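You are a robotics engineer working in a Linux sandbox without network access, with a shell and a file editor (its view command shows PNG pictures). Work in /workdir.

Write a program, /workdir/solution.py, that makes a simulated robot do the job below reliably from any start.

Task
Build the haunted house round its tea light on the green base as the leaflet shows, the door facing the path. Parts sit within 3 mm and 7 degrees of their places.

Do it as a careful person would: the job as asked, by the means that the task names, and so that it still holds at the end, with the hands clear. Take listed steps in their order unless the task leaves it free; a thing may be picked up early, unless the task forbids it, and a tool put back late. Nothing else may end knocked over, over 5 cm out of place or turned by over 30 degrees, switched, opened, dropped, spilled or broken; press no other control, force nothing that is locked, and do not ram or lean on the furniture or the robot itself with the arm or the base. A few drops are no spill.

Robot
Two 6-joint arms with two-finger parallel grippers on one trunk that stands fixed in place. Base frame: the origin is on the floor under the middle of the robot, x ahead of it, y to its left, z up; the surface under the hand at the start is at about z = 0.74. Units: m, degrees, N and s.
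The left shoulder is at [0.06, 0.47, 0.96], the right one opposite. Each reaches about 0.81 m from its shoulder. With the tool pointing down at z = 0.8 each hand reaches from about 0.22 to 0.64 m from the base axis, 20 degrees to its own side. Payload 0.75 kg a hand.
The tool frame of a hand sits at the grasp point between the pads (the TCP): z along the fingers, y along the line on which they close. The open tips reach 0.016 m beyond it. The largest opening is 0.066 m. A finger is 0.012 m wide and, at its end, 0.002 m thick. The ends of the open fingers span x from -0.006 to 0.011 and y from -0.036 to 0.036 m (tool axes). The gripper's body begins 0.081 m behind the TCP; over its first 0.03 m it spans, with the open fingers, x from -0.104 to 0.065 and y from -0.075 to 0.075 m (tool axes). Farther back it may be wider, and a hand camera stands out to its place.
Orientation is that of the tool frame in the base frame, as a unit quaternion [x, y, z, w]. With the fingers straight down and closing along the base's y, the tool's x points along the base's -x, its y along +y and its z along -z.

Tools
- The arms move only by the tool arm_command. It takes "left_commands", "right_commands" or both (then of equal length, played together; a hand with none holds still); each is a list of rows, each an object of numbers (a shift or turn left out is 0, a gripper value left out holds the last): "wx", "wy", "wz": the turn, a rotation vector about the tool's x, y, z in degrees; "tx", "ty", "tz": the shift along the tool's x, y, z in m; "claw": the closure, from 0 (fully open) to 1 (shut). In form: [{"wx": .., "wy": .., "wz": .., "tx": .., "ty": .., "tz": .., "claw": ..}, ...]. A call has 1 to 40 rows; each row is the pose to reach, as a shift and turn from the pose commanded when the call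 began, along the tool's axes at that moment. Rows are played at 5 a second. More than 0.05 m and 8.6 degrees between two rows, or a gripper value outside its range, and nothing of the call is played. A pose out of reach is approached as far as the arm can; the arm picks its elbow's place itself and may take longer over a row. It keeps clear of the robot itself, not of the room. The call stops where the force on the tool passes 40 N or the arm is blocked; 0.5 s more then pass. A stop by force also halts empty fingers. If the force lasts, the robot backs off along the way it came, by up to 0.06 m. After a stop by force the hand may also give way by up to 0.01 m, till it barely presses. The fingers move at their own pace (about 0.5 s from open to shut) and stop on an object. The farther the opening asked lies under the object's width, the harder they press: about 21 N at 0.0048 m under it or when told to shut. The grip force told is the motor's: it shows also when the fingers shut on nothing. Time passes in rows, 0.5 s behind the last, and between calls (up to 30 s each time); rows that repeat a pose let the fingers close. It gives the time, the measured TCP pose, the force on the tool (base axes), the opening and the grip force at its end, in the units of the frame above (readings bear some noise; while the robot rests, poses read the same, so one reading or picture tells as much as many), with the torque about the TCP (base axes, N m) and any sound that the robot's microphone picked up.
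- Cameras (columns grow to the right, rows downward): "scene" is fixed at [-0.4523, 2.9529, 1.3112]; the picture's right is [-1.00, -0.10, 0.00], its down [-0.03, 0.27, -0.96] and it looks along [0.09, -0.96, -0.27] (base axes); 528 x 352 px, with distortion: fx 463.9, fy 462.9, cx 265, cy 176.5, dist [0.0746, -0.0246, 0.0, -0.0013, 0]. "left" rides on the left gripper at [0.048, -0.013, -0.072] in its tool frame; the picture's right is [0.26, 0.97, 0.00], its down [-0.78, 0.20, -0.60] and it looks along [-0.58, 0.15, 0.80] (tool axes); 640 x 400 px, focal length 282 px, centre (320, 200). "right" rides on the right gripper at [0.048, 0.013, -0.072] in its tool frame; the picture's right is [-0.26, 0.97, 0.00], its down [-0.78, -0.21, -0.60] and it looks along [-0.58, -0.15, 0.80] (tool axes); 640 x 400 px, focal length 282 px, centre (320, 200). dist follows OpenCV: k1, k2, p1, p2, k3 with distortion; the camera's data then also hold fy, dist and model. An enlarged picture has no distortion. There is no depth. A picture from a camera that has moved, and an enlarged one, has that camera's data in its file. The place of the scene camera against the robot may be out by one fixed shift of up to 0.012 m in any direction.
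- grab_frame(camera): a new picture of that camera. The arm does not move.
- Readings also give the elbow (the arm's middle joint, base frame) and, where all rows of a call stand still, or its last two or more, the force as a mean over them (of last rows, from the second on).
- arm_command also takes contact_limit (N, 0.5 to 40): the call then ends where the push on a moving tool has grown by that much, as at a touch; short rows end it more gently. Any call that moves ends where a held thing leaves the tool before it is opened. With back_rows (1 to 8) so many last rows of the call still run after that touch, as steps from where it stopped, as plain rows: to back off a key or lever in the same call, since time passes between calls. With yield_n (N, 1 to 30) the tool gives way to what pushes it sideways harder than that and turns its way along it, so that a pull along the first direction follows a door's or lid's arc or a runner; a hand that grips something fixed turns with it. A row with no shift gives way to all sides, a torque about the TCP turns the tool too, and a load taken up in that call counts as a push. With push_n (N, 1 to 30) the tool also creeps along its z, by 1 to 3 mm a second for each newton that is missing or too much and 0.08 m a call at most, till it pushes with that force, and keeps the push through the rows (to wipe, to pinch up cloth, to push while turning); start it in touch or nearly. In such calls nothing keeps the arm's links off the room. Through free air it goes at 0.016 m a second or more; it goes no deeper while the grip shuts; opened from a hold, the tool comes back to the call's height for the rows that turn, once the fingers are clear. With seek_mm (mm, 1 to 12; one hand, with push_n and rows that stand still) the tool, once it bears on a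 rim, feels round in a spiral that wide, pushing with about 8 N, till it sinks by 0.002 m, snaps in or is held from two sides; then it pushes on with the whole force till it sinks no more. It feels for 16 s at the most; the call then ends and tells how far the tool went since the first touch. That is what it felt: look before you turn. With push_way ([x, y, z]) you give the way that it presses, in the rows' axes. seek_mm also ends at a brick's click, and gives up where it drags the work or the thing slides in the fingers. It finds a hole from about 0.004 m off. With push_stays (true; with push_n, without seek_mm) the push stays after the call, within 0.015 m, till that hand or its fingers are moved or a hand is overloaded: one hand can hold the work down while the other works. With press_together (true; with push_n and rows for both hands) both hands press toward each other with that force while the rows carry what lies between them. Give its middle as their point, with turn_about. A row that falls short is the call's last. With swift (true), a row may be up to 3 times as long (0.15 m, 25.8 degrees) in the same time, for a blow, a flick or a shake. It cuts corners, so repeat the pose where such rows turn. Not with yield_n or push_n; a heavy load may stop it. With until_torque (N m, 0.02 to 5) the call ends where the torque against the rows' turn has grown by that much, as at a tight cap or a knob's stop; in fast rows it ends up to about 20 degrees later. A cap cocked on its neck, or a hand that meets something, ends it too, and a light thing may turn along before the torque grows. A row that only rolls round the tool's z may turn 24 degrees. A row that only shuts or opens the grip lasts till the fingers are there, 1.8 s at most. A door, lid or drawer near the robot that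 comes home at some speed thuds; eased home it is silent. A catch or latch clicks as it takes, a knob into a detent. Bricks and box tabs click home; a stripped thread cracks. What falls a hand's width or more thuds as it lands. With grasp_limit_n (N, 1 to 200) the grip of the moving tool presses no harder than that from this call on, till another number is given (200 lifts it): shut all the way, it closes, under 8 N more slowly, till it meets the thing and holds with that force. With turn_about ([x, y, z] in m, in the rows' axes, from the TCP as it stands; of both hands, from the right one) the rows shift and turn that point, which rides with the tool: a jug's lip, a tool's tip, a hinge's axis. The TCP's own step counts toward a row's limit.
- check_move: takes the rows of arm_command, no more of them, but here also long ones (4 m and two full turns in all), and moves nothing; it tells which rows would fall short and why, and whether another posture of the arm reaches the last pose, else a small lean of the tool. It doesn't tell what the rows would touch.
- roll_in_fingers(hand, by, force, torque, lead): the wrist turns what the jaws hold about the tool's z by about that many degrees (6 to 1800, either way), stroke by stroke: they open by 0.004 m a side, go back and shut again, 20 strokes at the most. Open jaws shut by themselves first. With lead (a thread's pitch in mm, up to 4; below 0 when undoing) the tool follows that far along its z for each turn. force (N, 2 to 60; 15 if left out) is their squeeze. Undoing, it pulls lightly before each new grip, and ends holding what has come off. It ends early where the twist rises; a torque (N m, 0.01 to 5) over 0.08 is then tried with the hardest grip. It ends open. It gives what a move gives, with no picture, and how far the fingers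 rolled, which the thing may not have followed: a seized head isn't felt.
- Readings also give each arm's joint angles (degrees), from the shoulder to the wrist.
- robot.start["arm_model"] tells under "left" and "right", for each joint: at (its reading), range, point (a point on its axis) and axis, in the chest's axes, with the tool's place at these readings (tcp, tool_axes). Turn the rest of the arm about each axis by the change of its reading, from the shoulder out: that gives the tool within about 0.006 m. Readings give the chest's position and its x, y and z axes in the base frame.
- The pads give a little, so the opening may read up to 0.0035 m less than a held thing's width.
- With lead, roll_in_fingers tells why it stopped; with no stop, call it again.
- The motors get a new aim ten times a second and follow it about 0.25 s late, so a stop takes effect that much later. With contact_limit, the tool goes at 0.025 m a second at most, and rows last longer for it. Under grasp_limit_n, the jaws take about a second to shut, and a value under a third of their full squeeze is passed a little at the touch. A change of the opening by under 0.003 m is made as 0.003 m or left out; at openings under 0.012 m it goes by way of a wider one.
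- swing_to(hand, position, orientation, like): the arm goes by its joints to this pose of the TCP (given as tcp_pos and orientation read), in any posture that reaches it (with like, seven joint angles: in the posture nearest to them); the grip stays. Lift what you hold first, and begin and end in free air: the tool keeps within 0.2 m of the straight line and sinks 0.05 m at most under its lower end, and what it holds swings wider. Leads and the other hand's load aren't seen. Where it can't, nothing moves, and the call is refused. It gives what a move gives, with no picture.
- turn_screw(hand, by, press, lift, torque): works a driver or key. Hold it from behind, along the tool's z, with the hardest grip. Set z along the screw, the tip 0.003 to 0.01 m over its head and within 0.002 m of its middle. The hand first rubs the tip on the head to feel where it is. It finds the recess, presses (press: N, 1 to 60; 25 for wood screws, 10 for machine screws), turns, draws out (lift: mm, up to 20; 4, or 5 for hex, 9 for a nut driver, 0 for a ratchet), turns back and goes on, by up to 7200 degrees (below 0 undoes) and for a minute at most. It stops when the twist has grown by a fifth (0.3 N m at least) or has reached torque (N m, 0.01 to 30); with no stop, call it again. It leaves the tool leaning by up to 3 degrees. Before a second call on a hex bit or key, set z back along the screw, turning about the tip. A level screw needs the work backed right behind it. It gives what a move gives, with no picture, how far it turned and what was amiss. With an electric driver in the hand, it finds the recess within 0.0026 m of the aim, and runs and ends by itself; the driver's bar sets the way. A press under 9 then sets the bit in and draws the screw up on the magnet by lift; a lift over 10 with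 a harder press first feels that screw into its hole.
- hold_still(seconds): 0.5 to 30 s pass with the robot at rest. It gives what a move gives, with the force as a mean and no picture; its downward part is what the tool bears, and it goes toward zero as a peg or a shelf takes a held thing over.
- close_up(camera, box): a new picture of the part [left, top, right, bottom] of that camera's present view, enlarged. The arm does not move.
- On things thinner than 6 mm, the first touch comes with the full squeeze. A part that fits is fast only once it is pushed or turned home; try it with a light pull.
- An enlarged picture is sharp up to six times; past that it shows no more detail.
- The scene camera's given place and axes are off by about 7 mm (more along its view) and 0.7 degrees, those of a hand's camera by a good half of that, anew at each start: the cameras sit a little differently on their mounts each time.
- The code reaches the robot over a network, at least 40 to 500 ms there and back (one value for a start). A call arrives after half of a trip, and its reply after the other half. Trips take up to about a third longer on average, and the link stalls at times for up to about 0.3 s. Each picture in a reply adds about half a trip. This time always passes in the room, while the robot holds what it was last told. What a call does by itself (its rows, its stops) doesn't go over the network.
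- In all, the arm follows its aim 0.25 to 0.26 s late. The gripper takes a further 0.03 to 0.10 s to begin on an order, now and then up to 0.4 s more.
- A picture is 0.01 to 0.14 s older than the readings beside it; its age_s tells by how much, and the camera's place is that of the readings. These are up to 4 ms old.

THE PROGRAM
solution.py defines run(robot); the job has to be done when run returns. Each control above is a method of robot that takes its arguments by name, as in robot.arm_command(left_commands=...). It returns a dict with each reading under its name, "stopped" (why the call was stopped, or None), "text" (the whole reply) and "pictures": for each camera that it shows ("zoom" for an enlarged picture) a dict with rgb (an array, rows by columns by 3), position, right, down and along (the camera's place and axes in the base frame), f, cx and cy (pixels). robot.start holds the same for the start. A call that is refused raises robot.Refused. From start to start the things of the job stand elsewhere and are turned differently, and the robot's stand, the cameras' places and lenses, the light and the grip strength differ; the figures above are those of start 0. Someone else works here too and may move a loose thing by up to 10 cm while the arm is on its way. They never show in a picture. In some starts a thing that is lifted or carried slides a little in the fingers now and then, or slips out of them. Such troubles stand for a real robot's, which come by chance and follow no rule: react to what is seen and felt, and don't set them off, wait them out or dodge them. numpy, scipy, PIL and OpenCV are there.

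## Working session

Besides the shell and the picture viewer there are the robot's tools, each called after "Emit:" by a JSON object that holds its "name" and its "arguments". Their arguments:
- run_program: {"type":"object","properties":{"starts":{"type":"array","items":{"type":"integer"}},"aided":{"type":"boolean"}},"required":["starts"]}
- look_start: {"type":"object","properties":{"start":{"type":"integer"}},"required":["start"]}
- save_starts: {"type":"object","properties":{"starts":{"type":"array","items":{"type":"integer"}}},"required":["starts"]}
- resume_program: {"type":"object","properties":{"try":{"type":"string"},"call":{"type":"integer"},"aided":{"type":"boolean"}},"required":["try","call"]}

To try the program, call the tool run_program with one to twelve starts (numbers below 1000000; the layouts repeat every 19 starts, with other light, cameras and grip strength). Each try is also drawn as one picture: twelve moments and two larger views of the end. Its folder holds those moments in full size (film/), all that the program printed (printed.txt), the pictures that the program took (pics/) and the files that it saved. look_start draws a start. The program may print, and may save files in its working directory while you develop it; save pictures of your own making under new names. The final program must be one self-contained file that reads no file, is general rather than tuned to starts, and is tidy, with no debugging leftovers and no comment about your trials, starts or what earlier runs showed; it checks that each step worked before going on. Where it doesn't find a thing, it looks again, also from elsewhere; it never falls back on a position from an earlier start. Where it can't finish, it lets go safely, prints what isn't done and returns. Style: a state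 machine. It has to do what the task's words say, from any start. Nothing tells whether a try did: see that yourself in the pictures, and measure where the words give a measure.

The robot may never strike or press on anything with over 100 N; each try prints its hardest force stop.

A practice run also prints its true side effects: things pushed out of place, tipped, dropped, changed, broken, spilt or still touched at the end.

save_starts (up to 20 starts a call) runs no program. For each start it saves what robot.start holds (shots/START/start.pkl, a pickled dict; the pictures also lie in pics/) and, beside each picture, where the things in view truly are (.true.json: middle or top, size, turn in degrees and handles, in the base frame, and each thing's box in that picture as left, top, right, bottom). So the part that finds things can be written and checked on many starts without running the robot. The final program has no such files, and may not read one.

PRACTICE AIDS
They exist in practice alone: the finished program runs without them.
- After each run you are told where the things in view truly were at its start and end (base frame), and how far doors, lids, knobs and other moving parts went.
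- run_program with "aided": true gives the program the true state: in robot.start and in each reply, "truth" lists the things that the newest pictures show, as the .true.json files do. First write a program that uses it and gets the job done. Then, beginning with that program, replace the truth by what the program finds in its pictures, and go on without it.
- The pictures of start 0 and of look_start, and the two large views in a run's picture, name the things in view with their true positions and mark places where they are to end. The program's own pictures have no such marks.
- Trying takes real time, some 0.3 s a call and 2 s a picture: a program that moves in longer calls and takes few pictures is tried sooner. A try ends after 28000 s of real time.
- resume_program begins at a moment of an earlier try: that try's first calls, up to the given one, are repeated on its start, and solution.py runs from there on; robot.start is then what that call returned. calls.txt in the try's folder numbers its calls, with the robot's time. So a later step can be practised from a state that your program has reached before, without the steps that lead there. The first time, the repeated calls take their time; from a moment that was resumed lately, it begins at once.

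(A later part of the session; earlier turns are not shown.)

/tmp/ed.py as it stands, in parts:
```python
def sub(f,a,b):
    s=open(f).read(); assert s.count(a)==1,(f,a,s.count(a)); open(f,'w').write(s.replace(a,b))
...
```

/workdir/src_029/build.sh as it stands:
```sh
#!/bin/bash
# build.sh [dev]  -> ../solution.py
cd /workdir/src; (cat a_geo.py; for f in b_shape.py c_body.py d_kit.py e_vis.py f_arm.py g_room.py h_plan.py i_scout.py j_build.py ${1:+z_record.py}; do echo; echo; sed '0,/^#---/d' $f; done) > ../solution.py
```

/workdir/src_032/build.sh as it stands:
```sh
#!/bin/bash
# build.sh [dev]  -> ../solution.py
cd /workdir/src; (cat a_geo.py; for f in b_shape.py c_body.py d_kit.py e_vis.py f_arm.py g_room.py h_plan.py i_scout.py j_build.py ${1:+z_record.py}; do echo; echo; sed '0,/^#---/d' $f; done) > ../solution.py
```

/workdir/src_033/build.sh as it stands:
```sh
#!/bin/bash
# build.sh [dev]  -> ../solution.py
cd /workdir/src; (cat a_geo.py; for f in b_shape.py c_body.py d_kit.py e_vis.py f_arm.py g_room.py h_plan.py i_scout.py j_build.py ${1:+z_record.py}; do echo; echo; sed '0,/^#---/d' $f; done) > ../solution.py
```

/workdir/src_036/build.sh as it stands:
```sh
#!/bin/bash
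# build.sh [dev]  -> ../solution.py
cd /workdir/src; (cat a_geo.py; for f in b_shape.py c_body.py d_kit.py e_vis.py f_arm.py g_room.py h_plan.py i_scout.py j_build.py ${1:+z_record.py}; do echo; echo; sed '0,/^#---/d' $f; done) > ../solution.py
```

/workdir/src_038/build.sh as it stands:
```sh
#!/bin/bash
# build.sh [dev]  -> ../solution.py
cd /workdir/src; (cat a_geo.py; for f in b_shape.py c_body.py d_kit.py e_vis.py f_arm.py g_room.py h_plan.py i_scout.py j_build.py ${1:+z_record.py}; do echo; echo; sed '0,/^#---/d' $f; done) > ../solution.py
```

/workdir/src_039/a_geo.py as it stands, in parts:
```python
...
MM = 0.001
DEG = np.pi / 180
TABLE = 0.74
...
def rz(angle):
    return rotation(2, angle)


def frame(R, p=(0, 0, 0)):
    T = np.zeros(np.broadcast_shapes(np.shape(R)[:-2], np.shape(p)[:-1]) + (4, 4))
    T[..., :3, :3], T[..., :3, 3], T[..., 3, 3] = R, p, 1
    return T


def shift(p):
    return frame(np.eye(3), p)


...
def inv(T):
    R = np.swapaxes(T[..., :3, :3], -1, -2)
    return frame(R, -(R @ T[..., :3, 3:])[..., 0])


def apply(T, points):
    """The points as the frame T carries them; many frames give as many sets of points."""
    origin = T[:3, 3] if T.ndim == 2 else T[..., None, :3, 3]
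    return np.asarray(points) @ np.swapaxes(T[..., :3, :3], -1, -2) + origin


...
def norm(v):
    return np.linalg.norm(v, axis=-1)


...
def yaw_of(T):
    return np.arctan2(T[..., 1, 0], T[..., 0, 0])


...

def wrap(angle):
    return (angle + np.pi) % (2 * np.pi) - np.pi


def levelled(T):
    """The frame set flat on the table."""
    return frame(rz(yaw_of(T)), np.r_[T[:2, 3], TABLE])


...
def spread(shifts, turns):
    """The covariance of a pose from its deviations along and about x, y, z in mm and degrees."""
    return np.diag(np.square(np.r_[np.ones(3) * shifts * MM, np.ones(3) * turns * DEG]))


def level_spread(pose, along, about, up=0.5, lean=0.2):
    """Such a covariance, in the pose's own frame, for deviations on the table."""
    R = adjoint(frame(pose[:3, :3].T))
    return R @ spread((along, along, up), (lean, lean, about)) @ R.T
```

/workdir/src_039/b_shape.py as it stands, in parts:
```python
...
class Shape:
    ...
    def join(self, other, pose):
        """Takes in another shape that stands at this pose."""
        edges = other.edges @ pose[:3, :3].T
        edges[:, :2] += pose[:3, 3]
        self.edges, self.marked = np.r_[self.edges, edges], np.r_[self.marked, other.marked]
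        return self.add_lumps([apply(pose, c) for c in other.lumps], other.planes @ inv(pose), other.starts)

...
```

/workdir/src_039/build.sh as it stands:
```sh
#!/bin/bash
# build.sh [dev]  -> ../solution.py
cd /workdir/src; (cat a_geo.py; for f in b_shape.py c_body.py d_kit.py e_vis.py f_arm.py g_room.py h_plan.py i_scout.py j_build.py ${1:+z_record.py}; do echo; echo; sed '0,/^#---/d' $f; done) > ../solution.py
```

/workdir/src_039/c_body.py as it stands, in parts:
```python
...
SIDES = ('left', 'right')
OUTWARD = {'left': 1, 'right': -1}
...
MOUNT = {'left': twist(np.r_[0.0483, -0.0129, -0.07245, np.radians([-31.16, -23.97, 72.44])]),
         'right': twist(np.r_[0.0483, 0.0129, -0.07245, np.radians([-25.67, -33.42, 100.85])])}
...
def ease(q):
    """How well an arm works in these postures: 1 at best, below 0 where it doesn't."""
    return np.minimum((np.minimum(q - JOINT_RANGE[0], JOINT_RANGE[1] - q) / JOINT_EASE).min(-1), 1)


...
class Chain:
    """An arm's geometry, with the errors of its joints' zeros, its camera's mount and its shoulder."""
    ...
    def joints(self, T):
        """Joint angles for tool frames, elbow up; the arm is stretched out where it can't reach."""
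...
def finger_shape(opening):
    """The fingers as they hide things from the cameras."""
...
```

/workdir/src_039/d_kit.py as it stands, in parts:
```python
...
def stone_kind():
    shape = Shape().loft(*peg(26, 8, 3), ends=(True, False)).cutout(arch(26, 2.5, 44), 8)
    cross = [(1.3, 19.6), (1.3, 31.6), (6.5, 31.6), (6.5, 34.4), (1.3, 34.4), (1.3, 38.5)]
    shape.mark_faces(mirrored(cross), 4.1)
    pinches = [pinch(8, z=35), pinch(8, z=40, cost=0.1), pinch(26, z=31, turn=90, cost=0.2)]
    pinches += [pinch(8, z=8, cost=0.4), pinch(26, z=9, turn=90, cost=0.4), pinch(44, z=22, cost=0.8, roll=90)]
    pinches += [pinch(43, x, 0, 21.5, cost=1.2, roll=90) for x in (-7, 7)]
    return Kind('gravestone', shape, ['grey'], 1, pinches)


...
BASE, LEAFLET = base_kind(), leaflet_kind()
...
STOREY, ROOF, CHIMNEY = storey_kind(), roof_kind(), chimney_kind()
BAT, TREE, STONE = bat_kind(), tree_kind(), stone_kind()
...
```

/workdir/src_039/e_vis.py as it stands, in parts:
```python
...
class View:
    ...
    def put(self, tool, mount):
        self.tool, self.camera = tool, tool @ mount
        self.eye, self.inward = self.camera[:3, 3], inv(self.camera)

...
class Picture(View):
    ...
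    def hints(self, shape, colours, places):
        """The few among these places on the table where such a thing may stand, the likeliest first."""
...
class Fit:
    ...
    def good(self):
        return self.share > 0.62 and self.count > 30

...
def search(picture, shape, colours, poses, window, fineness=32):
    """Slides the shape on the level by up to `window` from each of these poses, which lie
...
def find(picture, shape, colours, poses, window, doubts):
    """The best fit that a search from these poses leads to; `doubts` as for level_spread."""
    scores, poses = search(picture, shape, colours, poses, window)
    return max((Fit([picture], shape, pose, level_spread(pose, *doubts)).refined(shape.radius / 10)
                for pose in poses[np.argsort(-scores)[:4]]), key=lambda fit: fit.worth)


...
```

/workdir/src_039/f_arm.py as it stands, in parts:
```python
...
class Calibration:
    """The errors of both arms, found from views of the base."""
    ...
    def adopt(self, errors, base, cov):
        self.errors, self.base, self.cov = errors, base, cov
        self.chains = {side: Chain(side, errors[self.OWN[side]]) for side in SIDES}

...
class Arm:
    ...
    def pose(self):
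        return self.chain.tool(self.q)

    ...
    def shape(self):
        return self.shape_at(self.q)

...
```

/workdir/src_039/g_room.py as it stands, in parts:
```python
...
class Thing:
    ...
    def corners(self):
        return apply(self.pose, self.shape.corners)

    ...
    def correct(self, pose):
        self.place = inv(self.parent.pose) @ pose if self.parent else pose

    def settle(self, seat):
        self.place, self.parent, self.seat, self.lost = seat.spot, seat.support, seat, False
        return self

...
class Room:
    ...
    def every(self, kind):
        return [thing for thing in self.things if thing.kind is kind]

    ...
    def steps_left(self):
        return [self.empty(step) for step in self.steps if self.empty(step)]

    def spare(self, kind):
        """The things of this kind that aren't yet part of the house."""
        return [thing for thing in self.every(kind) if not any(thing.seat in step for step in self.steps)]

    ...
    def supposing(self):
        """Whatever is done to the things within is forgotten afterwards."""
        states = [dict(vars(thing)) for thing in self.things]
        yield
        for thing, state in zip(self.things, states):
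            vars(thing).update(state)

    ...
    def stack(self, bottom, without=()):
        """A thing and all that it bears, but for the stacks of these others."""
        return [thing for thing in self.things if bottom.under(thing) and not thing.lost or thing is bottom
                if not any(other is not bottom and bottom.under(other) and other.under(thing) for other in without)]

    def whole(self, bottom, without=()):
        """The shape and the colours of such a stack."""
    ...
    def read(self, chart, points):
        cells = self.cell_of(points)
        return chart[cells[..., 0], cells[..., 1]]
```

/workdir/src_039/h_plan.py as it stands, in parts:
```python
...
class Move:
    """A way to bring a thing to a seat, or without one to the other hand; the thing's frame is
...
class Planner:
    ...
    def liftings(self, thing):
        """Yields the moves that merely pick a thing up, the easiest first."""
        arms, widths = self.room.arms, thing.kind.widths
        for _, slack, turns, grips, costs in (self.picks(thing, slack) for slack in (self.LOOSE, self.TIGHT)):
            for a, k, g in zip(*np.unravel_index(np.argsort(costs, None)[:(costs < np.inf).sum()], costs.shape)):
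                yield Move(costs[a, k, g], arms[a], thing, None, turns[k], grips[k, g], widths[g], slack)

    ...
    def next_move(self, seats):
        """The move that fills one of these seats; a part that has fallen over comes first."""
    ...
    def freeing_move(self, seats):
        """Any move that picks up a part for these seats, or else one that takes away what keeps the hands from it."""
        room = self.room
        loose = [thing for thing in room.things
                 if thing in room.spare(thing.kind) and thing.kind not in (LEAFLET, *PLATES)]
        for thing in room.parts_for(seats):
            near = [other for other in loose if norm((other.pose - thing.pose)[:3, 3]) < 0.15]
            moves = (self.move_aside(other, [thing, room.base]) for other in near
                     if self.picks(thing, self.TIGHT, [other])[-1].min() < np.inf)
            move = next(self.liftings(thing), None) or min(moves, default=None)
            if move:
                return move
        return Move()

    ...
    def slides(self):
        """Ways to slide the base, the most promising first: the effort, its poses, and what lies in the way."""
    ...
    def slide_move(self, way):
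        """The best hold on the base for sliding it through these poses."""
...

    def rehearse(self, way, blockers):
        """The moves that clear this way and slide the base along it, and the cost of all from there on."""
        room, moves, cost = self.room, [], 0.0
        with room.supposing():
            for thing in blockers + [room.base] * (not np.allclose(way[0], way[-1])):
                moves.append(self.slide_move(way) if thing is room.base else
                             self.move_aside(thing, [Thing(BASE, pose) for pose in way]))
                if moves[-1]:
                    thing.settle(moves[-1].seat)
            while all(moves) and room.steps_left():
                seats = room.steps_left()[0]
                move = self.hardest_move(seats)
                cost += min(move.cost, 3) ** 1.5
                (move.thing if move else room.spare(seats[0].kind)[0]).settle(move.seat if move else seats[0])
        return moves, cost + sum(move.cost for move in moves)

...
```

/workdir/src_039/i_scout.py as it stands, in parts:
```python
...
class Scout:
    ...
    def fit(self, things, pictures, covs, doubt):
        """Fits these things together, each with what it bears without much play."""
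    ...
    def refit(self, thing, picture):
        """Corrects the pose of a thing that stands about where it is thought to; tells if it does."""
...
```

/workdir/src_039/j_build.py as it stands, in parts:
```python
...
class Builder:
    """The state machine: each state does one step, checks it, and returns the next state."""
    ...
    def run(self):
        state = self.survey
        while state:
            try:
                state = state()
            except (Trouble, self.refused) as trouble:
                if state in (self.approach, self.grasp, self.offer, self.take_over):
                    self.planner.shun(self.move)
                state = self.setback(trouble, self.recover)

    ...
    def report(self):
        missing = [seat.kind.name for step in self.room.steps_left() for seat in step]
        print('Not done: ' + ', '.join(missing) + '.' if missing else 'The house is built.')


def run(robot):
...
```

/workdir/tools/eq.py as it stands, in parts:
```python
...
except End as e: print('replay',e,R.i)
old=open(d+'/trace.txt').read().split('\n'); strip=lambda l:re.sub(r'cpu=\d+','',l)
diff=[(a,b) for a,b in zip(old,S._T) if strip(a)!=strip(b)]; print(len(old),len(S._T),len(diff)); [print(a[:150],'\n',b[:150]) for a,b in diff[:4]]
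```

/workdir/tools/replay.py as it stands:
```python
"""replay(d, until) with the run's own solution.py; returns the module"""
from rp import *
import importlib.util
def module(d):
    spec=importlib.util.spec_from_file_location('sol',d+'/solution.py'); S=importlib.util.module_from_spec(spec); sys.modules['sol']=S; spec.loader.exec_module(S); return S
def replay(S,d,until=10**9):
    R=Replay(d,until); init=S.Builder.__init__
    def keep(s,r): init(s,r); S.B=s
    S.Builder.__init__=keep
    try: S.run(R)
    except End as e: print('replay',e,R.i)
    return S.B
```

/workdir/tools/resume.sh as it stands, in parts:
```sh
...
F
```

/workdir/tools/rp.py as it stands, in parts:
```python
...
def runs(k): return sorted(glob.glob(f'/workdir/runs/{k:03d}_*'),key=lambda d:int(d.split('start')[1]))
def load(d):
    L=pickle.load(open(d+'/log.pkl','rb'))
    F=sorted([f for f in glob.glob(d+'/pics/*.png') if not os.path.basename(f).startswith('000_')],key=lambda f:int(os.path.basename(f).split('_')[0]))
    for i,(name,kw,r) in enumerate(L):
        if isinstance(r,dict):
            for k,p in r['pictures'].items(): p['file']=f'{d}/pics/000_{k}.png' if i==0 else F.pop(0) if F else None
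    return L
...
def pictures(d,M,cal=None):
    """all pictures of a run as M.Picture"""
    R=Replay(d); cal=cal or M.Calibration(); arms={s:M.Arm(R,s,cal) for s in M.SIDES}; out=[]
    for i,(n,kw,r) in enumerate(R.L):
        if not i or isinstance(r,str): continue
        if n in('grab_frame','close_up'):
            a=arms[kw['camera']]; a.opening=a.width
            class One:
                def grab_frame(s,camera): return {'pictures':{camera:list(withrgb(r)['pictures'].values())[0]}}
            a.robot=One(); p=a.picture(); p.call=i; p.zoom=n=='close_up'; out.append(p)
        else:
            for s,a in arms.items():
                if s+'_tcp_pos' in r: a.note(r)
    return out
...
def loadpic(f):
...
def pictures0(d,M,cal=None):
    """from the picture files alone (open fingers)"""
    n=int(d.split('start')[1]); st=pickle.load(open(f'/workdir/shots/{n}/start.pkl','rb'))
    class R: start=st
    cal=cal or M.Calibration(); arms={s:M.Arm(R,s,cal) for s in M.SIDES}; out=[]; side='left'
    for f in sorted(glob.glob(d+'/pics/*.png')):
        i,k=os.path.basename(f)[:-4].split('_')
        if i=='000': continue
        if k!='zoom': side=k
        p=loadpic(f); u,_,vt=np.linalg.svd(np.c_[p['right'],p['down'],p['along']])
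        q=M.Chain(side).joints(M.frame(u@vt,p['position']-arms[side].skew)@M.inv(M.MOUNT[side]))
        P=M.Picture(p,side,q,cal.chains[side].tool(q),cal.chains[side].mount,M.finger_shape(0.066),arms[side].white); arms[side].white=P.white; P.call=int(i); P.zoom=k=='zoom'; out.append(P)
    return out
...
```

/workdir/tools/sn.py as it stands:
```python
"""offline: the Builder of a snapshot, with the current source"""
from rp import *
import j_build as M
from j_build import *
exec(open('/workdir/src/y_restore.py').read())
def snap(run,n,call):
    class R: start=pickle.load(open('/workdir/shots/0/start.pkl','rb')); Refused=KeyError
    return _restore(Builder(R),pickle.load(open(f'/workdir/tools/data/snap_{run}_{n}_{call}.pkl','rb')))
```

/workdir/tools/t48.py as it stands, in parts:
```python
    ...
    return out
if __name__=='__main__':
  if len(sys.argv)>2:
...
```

View /workdir/runs/039_start186/film.png

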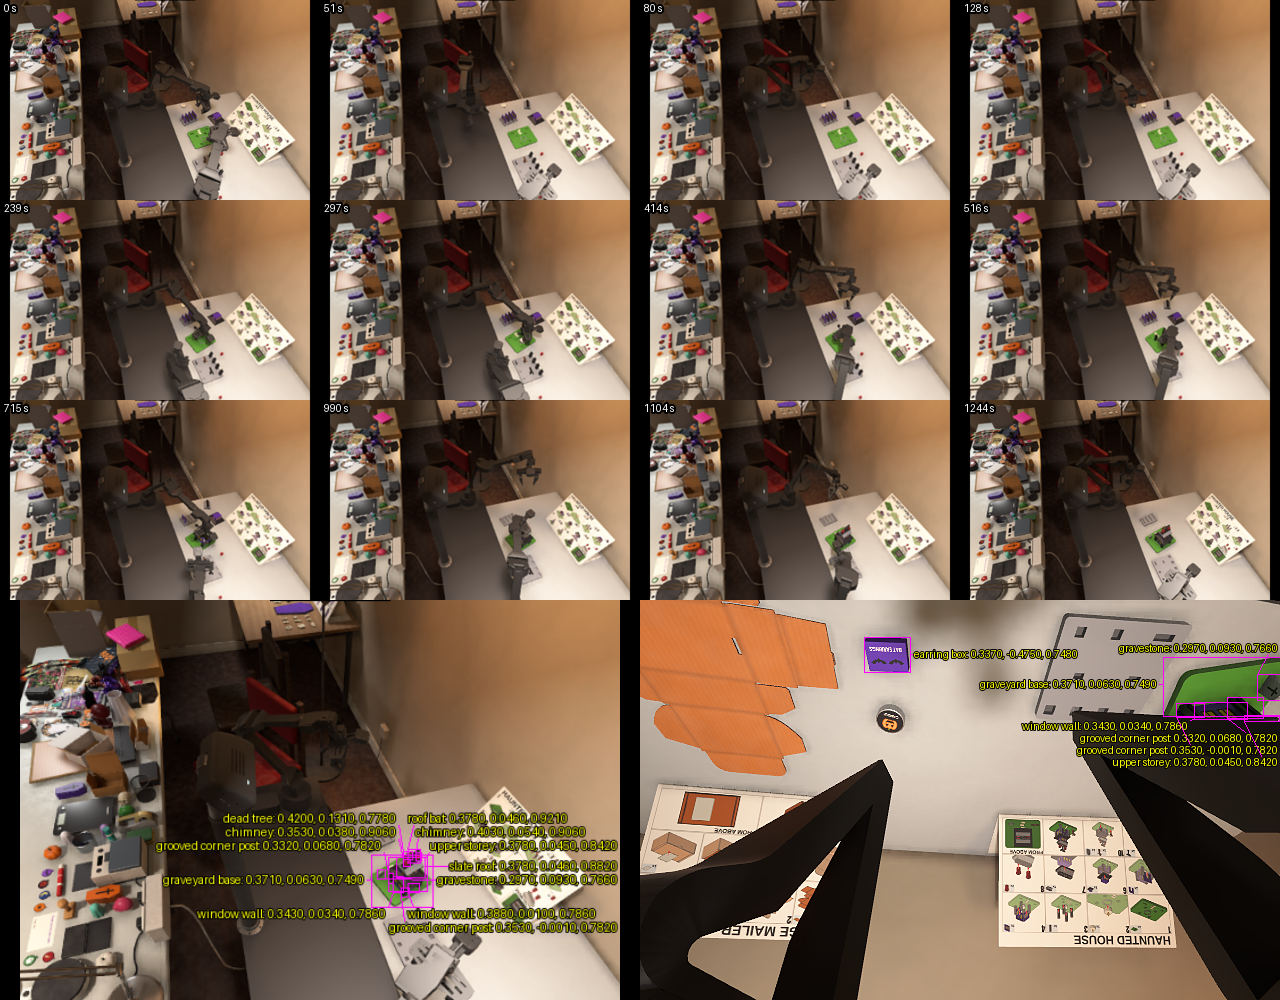

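```bash
cd /workdir/tools; cat > stackup.py <<'E'
"""stackup.py run...: offsets (mm, base's frame) of the upper parts from their nominal places, by the last pictures"""
from rp import *
import j_build as M
from j_build import *
def house():
    class R: start=pickle.load(open('/workdir/shots/0/start.pkl','rb')); Refused=KeyError
    b=Builder(R); room=b.room; room.base.put(np.eye(4))
    for step in room.steps:
        for seat in step: room.spare(seat.kind)[0].settle(seat)
    return b
def pics(d,n=4):
    F=sorted([f for f in glob.glob(d+'/pics/*.png')],key=lambda f:int(os.path.basename(f).split('_')[0]))[-n:]
    C=[l for l in open(d+'/calls.txt') if 'close_up' in l or 'grab_frame' in l]; out=[]
    for f in F:
        p=loadpic(f); u,_,vt=np.linalg.svd(np.c_[p['right'],p['down'],p['along']]); cam=frame(u@vt,p['position'])
        side=max(SIDES,key=lambda s:ease(Chain(s).joints(cam@inv(MOUNT[s])))+0.5*np.sign(cam[1,3]-0.05)*OUTWARD[s])
        out.append(Picture(p,side,None,cam@inv(MOUNT[side]),MOUNT[side],finger_shape(.066),np.float32([185,175,165])))
    return out
def measure(d):
    b=house(); room=b.room; shape,colours=room.whole(room.base); good=[]
    for P in pics(d):
        fits=[find(P,shape,colours,[frame(rz(y),at) for y in np.radians(np.arange(0,360,10))],0.07,(20,4,20,4)) for at in P.hints(BASE.shape,BASE.colours,room.cells)[:1]]
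        if fits and fits[0].share>0.7 and fits[0].count>500: 
            P.put(frame(np.eye(3),(0.4,0,TABLE))@inv(fits[0].pose)@P.tool,inv(P.tool)@P.camera); good.append(P)
    if len(good)<2: return print(d[-12:],'few',len(good),flush=True)
    room.base.put(shift((0.4,0,TABLE))); things=[room.base]+[t for t in room.stack(room.base) if t.kind in (STOREY,ROOF,CHIMNEY,BAT)]; nominal=[t.pose for t in things]
    for _ in range(2):
        fits=b.scout.fit(things,good,[spread(3,2)]*len(things),2.5*MM)
        for t,f in zip(things,fits):
            if f.good: t.correct(f.pose)
    B=fits[0].pose; line=[]; offs={}
    for t,f,N in list(zip(things,fits,nominal))[1:]:
        o=apply(inv(B)@f.pose,t.shape.middle)-apply(inv(nominal[0])@N,t.shape.middle); line.append(f'{t.kind.name[:4]} {o[0]*1000:4.1f} {o[1]*1000:4.1f} |{norm(o[:2])*1000:.1f}|'+'?'*(not f.good))
    print(d.split('/')[-1],len(good),' '.join(line),flush=True)
if __name__=='__main__':
    for k in sys.argv[1:]:
        for d in runs(int(k)): measure(d)
E
export OMP_NUM_THREADS=1; (timeout 550 python stackup.py 32 29 > /tmp/su2.log 2>&1 &); time timeout 500 python stackup.py 39; sleep 20; cat /tmp/su2.log
```

```text
039_start179 few 0
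039_start180 few 0
039_start181 few 0
039_start182 few 1
039_start183 few 0
039_start184 2 uppe  0.9  0.7 |1.1| roof  1.2  0.9 |1.5| chim  1.5  1.3 |2.0| chim  1.0  1.4 |1.7| bat  1.0  1.0 |1.4|
039_start185 few 1
039_start186 few 1
039_start187 few 1
039_start188 few 0
039_start189 few 1
039_start190 few 0
032_start143 few 0
032_start144 2 uppe -0.3  0.2 |0.3| roof -0.1  0.1 |0.2| chim  1.0 -0.8 |1.2| chim -0.8  0.6 |1.0| bat -0.6  0.3 |0.7|
032_start145 few 0
032_start146 few 1
032_start147 few 1
032_start148 2 uppe -1.0  0.4 |1.1| roof -1.5  0.6 |1.6| chim -2.7 -0.3 |2.7|? chim -1.7  0.5 |1.7| bat -1.8  0.8 |1.9|
032_start149 2 uppe -0.9 -0.8 |1.2| roof -2.9 -2.1 |3.6| chim -4.3 -3.1 |5.3| chim -0.2 -0.4 |0.4| bat -6.7 -3.8 |7.7|
032_start150 few 0
032_start151 few 1
032_start152 few 1
032_start153 few 1
032_start154 few 0
real	2m9.835s
user	1m57.531s
sys	0m8.921s
```

```bash
cd /workdir/tools; pkill -f stackup.py; cat > stackup2.py <<'E'
"""dev runs: offsets (mm, base's frame) of the upper parts from their nominal places, by the last pictures, calibrated"""
from stackup import *
from replay import module, replay
import io
def measure(d):
    T=open(d+'/trace.txt').read()
    if 'Not done' in open(d+'/printed.txt').read(): return
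    S=module(d); n=int(re.search(r'(\d+) == search',T)[1])
    with contextlib.redirect_stdout(io.StringIO()): B=replay(S,d,n)
    cal=Calibration(); cal.adopt(B.calibration.errors,None,None)
    to=lambda k: np.array(re.findall(r'== (?:approach|offer).* %s (?:left|right) .* to \[(.*?)\]'%k,T)[-1].split(),float)/1000
    try: g,t=to('gravestone'),to('tree')
    except IndexError: return
    yaw=np.arctan2(*(g-t)[1::-1]); pose=levelled(frame(rz(yaw),g)@shift((-.062,.05,0)))
    first=int(re.findall(r'(\d+) == inspect',T)[-1]); P=[p for p in pictures(d,M,cal) if p.call>first][:2]
    b=house(); room=b.room; room.base.put(pose)
    if not b.scout.refit(room.base,P[0]) and not b.scout.refit(room.base,P[1]): return print(d[-12:],'no base')
    things=[room.base]+[t for t in room.stack(room.base) if t.kind in (STOREY,ROOF,CHIMNEY,BAT)]; nominal=[t.pose for t in things]
    for some in (things[:3],things):
        fits=b.scout.fit(some,P,[spread(3,3) if t.kind in (CHIMNEY,BAT) else level_spread(t.pose,3,2,.7,.4) for t in some],2.5*MM)
        for t,f in zip(things,fits):
            if f.good: t.correct(f.pose)
    B=fits[0].pose; line=[]
    for t,f,N in list(zip(things,fits,nominal))[1:]:
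        o=apply(inv(B)@f.pose,t.shape.middle)-apply(inv(nominal[0])@N,t.shape.middle); line.append(f'{t.kind.name[:4]} {o[0]*1000:4.1f} {o[1]*1000:4.1f} |{norm(o[:2])*1000:.1f}|'+'?'*(not f.good))
    print(d.split('/')[-1],' '.join(line),flush=True)
for k in sys.argv[1:]:
    for d in runs(int(k)):
        try: measure(d)
        except Exception as e: print(d[-12:],repr(e))
E
export OMP_NUM_THREADS=1; (timeout 560 python stackup2.py 29 > /tmp/su2.log 2>&1 &); time timeout 540 python stackup2.py 32; sleep 10; cat /tmp/su2.log
```

```text
032_start143 uppe -0.5  0.4 |0.7| roof -0.4  0.5 |0.7| chim -0.9  0.7 |1.1| chim -0.0  0.2 |0.2| bat -0.1  0.4 |0.4|
032_start145 uppe  0.8  0.3 |0.9| roof  1.2  0.8 |1.4| chim  1.5  1.2 |1.9| chim  0.5  0.3 |0.6| bat  1.4  1.0 |1.7|
032_start146 uppe  0.1  1.0 |1.0| roof  0.6  1.6 |1.7| chim  0.6  1.4 |1.5| chim  0.8  1.0 |1.3| bat  1.0  1.9 |2.2|
032_start147 uppe  0.4  0.1 |0.4| roof  0.4  0.1 |0.4| chim  0.7  0.3 |0.7| chim  0.3  0.1 |0.3| bat -0.0  0.6 |0.6|
032_start148 uppe -1.0  0.4 |1.0| roof -1.5  0.6 |1.6| chim -1.5  0.6 |1.6| chim -1.8  0.5 |1.9| bat -1.3  0.9 |1.6|
032_start149 uppe -0.9 -0.8 |1.2| roof -1.2 -1.1 |1.6| chim -1.6 -1.5 |2.2| chim -1.1 -1.0 |1.5| bat -1.2 -0.8 |1.4|
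032_start151 uppe  0.4  0.5 |0.7| roof  0.0  0.1 |0.1| chim  0.2 -0.2 |0.3| chim -0.3 -0.1 |0.3| bat -0.1  0.3 |0.3|
032_start152 uppe  0.8  1.1 |1.3| roof  1.1  1.2 |1.6| chim  0.8  0.6 |1.0| chim  1.2  2.1 |2.4| bat  1.5  1.5 |2.1|
032_start154 uppe  1.0  0.1 |1.0| roof  1.4  0.7 |1.6| chim  1.7  0.9 |1.9| chim  1.7  0.8 |1.9| bat  1.0  0.3 |1.1|
029_start131 uppe  0.3  0.3 |0.4| roof  0.1  0.6 |0.6| chim -0.0  0.7 |0.7| chim  0.2  1.0 |1.1| bat -0.1  1.0 |1.0|
029_start133 uppe  0.6  0.2 |0.7| roof  0.7  0.7 |1.0| chim  1.0 -0.3 |1.0| chim  0.5  1.9 |2.0| bat  0.5  0.5 |0.7|
029_start134 uppe -0.1  0.2 |0.2| roof -0.4 -0.2 |0.4| chim -0.4 -0.3 |0.4| chim  0.2  0.3 |0.3| bat -0.8 -0.1 |0.8|
029_start135 uppe  0.6  0.4 |0.7| roof  0.9  0.8 |1.2| chim  1.1  0.6 |1.2| chim  0.7  1.0 |1.2| bat  1.3  1.0 |1.6|
029_start136 uppe -0.2 -0.7 |0.8| roof -0.2 -1.1 |1.1| chim  0.1 -1.2 |1.2| chim  0.0 -1.2 |1.2| bat  0.2 -0.7 |0.7|
029_start137 uppe  0.6 -0.1 |0.6| roof  0.8 -0.3 |0.9| chim  1.1 -0.4 |1.2| chim  1.0 -0.7 |1.2| bat  0.5 -0.5 |0.7|
029_start138 uppe  0.8 -0.7 |1.0| roof  1.3 -1.4 |1.9| chim  1.4 -1.2 |1.8| chim  0.6 -1.2 |1.3| bat  1.2 -1.7 |2.1|
029_start139 uppe  1.0  0.7 |1.2| roof  1.3  1.2 |1.8| chim  1.7  1.5 |2.2| chim  0.9  1.4 |1.7| bat  1.7  1.5 |2.2|
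029_start140 uppe  0.2 -0.4 |0.4| roof -0.1 -0.7 |0.7| chim -0.0 -0.5 |0.5| chim  0.2 -1.0 |1.0| bat -0.1 -1.0 |1.0|
029_start141 uppe  0.5  0.7 |0.9| roof -0.0  1.1 |1.1| chim  0.1  1.3 |1.3| chim -0.1  0.6 |0.6| bat -0.4  0.9 |1.0|
029_start142 uppe  0.7 -0.4 |0.8| roof  0.4 -0.1 |0.4| chim  0.3  0.6 |0.7| chim  0.7 -0.5 |0.9| bat  0.6  0.2 |0.6|
real	5m46.441s
user	5m26.472s
sys	0m11.227s
```

```bash
cd /workdir/src; python - <<'E'
exec(open('/tmp/ed.py').read())
f='h_plan.py'
sub(f,"move = next(self.liftings(thing), None) or min(moves, default=None)\n","move = next(self.liftings(thing), None) or min(moves, default=None) or self.slide_away(thing)\n")
sub(f,'''    def rehearse(self, way, blockers):''','''    def slide_away(self, thing):
        """A move that slides the base away from a thing on the table, so that this can be picked up."""
        room = self.room
        if thing.corners[:, 2].min() < TABLE + 3 * MM:
            for _, way, blockers in itertools.islice(self.slides(), 60):
                with room.supposing():
                    room.base.put(way[-1])
                    freed = not blockers and next(self.liftings(thing), None)
                move = freed and self.slide_move(way)
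                if move:
                    return move
        return Move()

    def rehearse(self, way, blockers):''')
E
cd ../tools; cat > t51.py <<'E'
from sn import *
import time
b=snap(36,175,849); room=b.room; P=b.planner; s=room.every(STONE)[0]
best=None
for rest in STONE.rests[3:]:
    for y in range(0,360):
        T=frame(rz(y*DEG))@rest; T[:3,3]=[.3826,-.0078,.744]; e=norm(apply(T,s.shape.middle)[:2]-[.402,-.0185])
        if best is None or e<best[0]: best=e,T
s.put(best[1]); print(best[0],s.pose[:3,3]*1000,s.corners[:,2].min(),room.base.pose[:3,3]*1000,yaw_of(room.base.pose)/DEG)
t=time.time(); print('next',P.next_move(room.steps_left()[0]).cost,time.time()-t)
for k,(e,way,bl) in enumerate(itertools.islice(P.slides(),14)):
    with room.supposing():
        room.base.put(way[-1]); m=next(P.liftings(s),None)
    print(k,'%.2f'%e,way[-1][:2,3]*1000,'%.0f'%(yaw_of(way[-1])/DEG),[x.kind.name for x in bl],m and m.cost,P.slide_move(way).cost)
t=time.time(); m=P.freeing_move(room.steps_left()[0]); print(m.cost,m.thing and m.thing.kind.name,m and m.arm.side,m.width,m and m.seat.pose[:3,3]*1000,time.time()-t)
E
OMP_NUM_THREADS=1 python t51.py
```

```text
0.0001620147333926182 [382.6  -7.8 744. ] 0.74 [382.53 101.17 740.25] -92.77183758927546
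next inf 0.8852941989898682
0 0.14 [382.53 101.17] -93 [] None 0.4197530864197531
1 0.40 [420. 120.] -93 [] 1.2789210456434783 0.4197530864197531
2 0.45 [420. 160.] -93 [] 1.2789210456434783 0.4553046559813276
3 0.46 [460. 120.] -93 [] 1.2789210456434783 0.45270143325233303
4 0.47 [400. 120.] -123 [] None 0.4553046559813276
5 0.47 [400. 120.] -63 [] 2.4507709183204116 0.4307896175353605
6 0.48 [380. 140.] -93 [] 1.2789210456434783 0.4197530864197531
7 0.49 [440. 120.] -63 [] 1.2789210456434783 0.5999359520323185
8 0.49 [460. 160.] -93 [] 1.2789210456434783 0.4553046559813276
9 0.50 [440. 140.] -123 [] 1.2789210456434783 0.4553046559813276
10 0.54 [500. 120.] -93 [] 1.2789210456434783 0.5726400762819863
11 0.55 [420. 140.] -153 [] 1.2789210456434783 0.4553046559813276
12 0.55 [420. 140.] -33 [] 1.2789210456434783 inf
13 0.55 [400. 160.] -63 [] 1.2789210456434783 0.6510063567993831
0.4197530864197531 base right 0.0205 [420. 120. 740.] 1.2157559394836426
```

```bash
cd /workdir/src; python - <<'E'
exec(open('/tmp/ed.py').read())
sub('j_build.py',"except (Trouble, self.refused) as trouble:","except (Trouble, self.refused, ValueError) as trouble:")
E
cd ../tools; ./resume.sh 36 175 849; python -c "import ast;ast.parse(open('/workdir/solution.py').read())"
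```

```text
(no output)
```

Emit:
{"name": "resume_program", "arguments": {"try": "runs/036_start175", "call": 849}}

```text
start 175: the program ran to its end; ended at 1941 s after 131 calls; force stops 0; side effects: none; picture: runs/040_start175/film.png
truly, at the start (base frame, m): graveyard base middle [0.53, 0.162, 0.749], turned -5.0 degrees; battery tea light middle [0.345, 0.138, 0.758], turned -157.0 degrees; window wall middle [0.494, 0.328, 0.776], turned -98.0 degrees; window wall middle [0.462, 0.333, 0.776], turned -98.0 degrees; window wall middle [0.43, 0.338, 0.776], turned -98.0 degrees; door wall middle [0.399, 0.343, 0.776], turned -98.0 degrees; grooved corner post middle [0.479, -0.036, 0.782], turned -65.0 degrees; grooved corner post middle [0.498, -0.076, 0.782], turned -65.0 degrees; grooved corner post middle [0.517, -0.116, 0.782], turned -65.0 degrees; grooved corner post middle [0.535, -0.156, 0.782], turned -65.0 degrees; upper storey middle [0.641, 0.451, 0.768], turned 108.0 degrees; slate roof middle [0.333, 0.444, 0.758], turned 9.0 degrees; chimney middle [0.401, -0.219, 0.747], turned 102.0 degrees; chimney middle [0.63, 0.054, 0.756], turned 72.0 degrees; roof bat middle [0.472, -0.157, 0.775], turned -65.0 degrees; gravestone middle [0.379, -0.095, 0.766], turned -65.0 degrees
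truly, at the end (base frame, m): graveyard base middle [0.42, 0.125, 0.749], turned -94.0 degrees; window wall middle [0.438, 0.088, 0.786], turned -4.0 degrees; door wall middle [0.404, 0.127, 0.786], turned -94.0 degrees; grooved corner post middle [0.407, 0.163, 0.782], turned -94.0 degrees; grooved corner post middle [0.478, 0.158, 0.782], turned -94.0 degrees; grooved corner post middle [0.402, 0.091, 0.782], turned -4.0 degrees; upper storey middle [0.439, 0.124, 0.842], turned 87.0 degrees; slate roof middle [0.439, 0.123, 0.882], turned 87.0 degrees; chimney middle [0.438, 0.097, 0.906], turned -93.0 degrees; chimney middle [0.44, 0.15, 0.906], turned 87.0 degrees; roof bat middle [0.439, 0.123, 0.921], turned -93.0 degrees; gravestone middle [0.367, 0.067, 0.766], turned 86.0 degrees; dead tree middle [0.375, 0.195, 0.778], turned -94.0 degrees; earring box middle [0.387, -0.375, 0.748], turned -84.0 degrees; wall holder middle [0.447, 0.335, 0.747], turned -98.0 degrees; candle tin middle [0.492, -0.375, 0.748], turned -100.0 degrees
Setback: stopped in row 13 (right hand): the held thing left the tool; the commanded pose is now the measured one
The house is built.
```

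```bash
cd /workdir/src; ./build.sh; cd ..; python - <<'E'
import ast,re,collections
s=open('solution.py').read(); t=ast.parse(s)
names=collections.Counter(re.findall(r'[A-Za-z_]\w*',s))
defs=[n.name for n in ast.walk(t) if isinstance(n,(ast.FunctionDef,ast.ClassDef))]
defs+=[a.asname or a.name for n in ast.walk(t) if isinstance(n,(ast.Import,ast.ImportFrom)) for a in n.names]
defs+=[x.id for n in t.body if isinstance(n,ast.Assign) for x in ast.walk(n) if isinstance(x,ast.Name) and isinstance(x.ctx,ast.Store)]
print('unused defs',[d for d in defs if names[d]<2 and not d.startswith('__')])
for f in ast.walk(t):
    if isinstance(f,ast.FunctionDef):
        st={x.id for x in ast.walk(f) if isinstance(x,ast.Name) and isinstance(x.ctx,ast.Store)}|{a.arg for a in f.args.args}
        ld={x.id for x in ast.walk(f) if isinstance(x,ast.Name) and isinstance(x.ctx,ast.Load)}
        u=st-ld-{'_','self'}
        if u: print(f.name,u)
A=[x for x in ast.walk(t) if isinstance(x,ast.Attribute)]
print('attrs never read',{x.attr for x in A if isinstance(x.ctx,ast.Store)}-{x.attr for x in A if isinstance(x.ctx,ast.Load)})
print('long',sum(len(l)>120 for l in s.split('\n')),'lines',len(s.split('\n')))
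E
grep -nE "print\(|open\(|pickle|truth|debug|TODO" solution.py; grep -nE "^\s*#|  # " solution.py | grep -v -- "----" | cut -c1-150
```

```text
unused defs ['wrap']
attrs never read set()
long 0 lines 2737
2421:        print(f'Setback: {reason}')
2732:        print('Not done: ' + ', '.join(missing) + '.' if missing else 'The house is built.')
177:        self.edges = np.zeros((0, 4, 3))        # two ends and the normals of the two faces
178:        self.marked = np.zeros(0, bool)         # shows even where it is no outline
179:        self.lumps = []                         # corners of each
291:PAD = np.array([0.003, 0.0, 0.008])             # where the fingers hold, in the tool's frame
476:        self.turns = frame(rz(np.arange(turns) * 2 * np.pi / turns))     # leave it the same
477:        self.entry = entry * MM                 # how far it goes into its seat
652:# The leaflet's steps: each part, what it rests on, and where.
666:# Hue (degrees), saturation and brightness of each colour, taking the table for white.
860:        self.count = self.met = 0               # edge points looked for, and found
1055:        self.views = []                         # (side, joints, base as seen, covariance)
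1112:    # How far each joint stays beyond its aim while its angle rises and while it falls.
1115:    berth = 0.03                                # room to be left round it
1122:        self.usual = self.lag = self.LAG        # this arm's lag on the whole, and in its present posture
1125:        self.load, self.doubt = None, 0.0       # what it holds, and how far that may be from where it seems
1405:        self.clutter = np.full(self.bare.shape, 0.025)          # how high unknown things may stand
1524:SAFE = 0.022                                    # the least gap on a free way
1525:EXCHANGE = 1.0                                  # the cost of passing a part from hand to hand
1526:RISES = np.array([[0], [0.02], [0.06]])         # heights at which a way in from above is checked
1564:    LOOSE, TIGHT = 11 * MM, 5 * MM              # how much wider than a thing the fingers open
1569:        self.shunned = []                       # picks that have failed: arm, thing and tool frame
2097:    SURE = 5.5                                  # the worth of a fit that needs no closer look
2101:        self.refuted = []                       # where things have been looked for in vain
2102:        self.lean = 3.5 * DEG                   # how far a part may lean; more after each that was set right
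2395:    PATIENCE = 16                               # setbacks, or moves, borne before the next part sits
2404:        self.pictures = []                      # wide ones, not yet searched
2405:        self.chores, self.ready = [], False     # the moves that make the site ready, and whether it is
2406:        self.misleading = []                    # the eye points from which a part was aimed in vain
2408:        self.unsure = self.ending = False       # whether the house is to be looked over; whether the work ends
```

```bash
cd /workdir/src; python - <<'E'
exec(open('/tmp/ed.py').read())
sub('a_geo.py','''def wrap(angle):
    return (angle + np.pi) % (2 * np.pi) - np.pi


''','')
E
./build.sh; cp -r ../src ../src_041; cd ..; python -c "import solution; print('ok')"; diff runs/039_start179/solution.py solution.py
```

```text
ok
109,112d108
< def wrap(angle):
<     return (angle + np.pi) % (2 * np.pi) - np.pi
< 
< 
1697c1693
<             move = next(self.liftings(thing), None) or min(moves, default=None)
---
>             move = next(self.liftings(thing), None) or min(moves, default=None) or self.slide_away(thing)
1882a1879,1891
>     def slide_away(self, thing):
>         """A move that slides the base away from a thing on the table, so that this can be picked up."""
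>         room = self.room
>         if thing.corners[:, 2].min() < TABLE + 3 * MM:
>             for _, way, blockers in itertools.islice(self.slides(), 60):
>                 with room.supposing():
>                     room.base.put(way[-1])
>                     freed = not blockers and next(self.liftings(thing), None)
>                 move = freed and self.slide_move(way)
>                 if move:
>                     return move
>         return Move()
> 
2402c2411
<             except (Trouble, self.refused) as trouble:
---
>             except (Trouble, self.refused, ValueError) as trouble:
```

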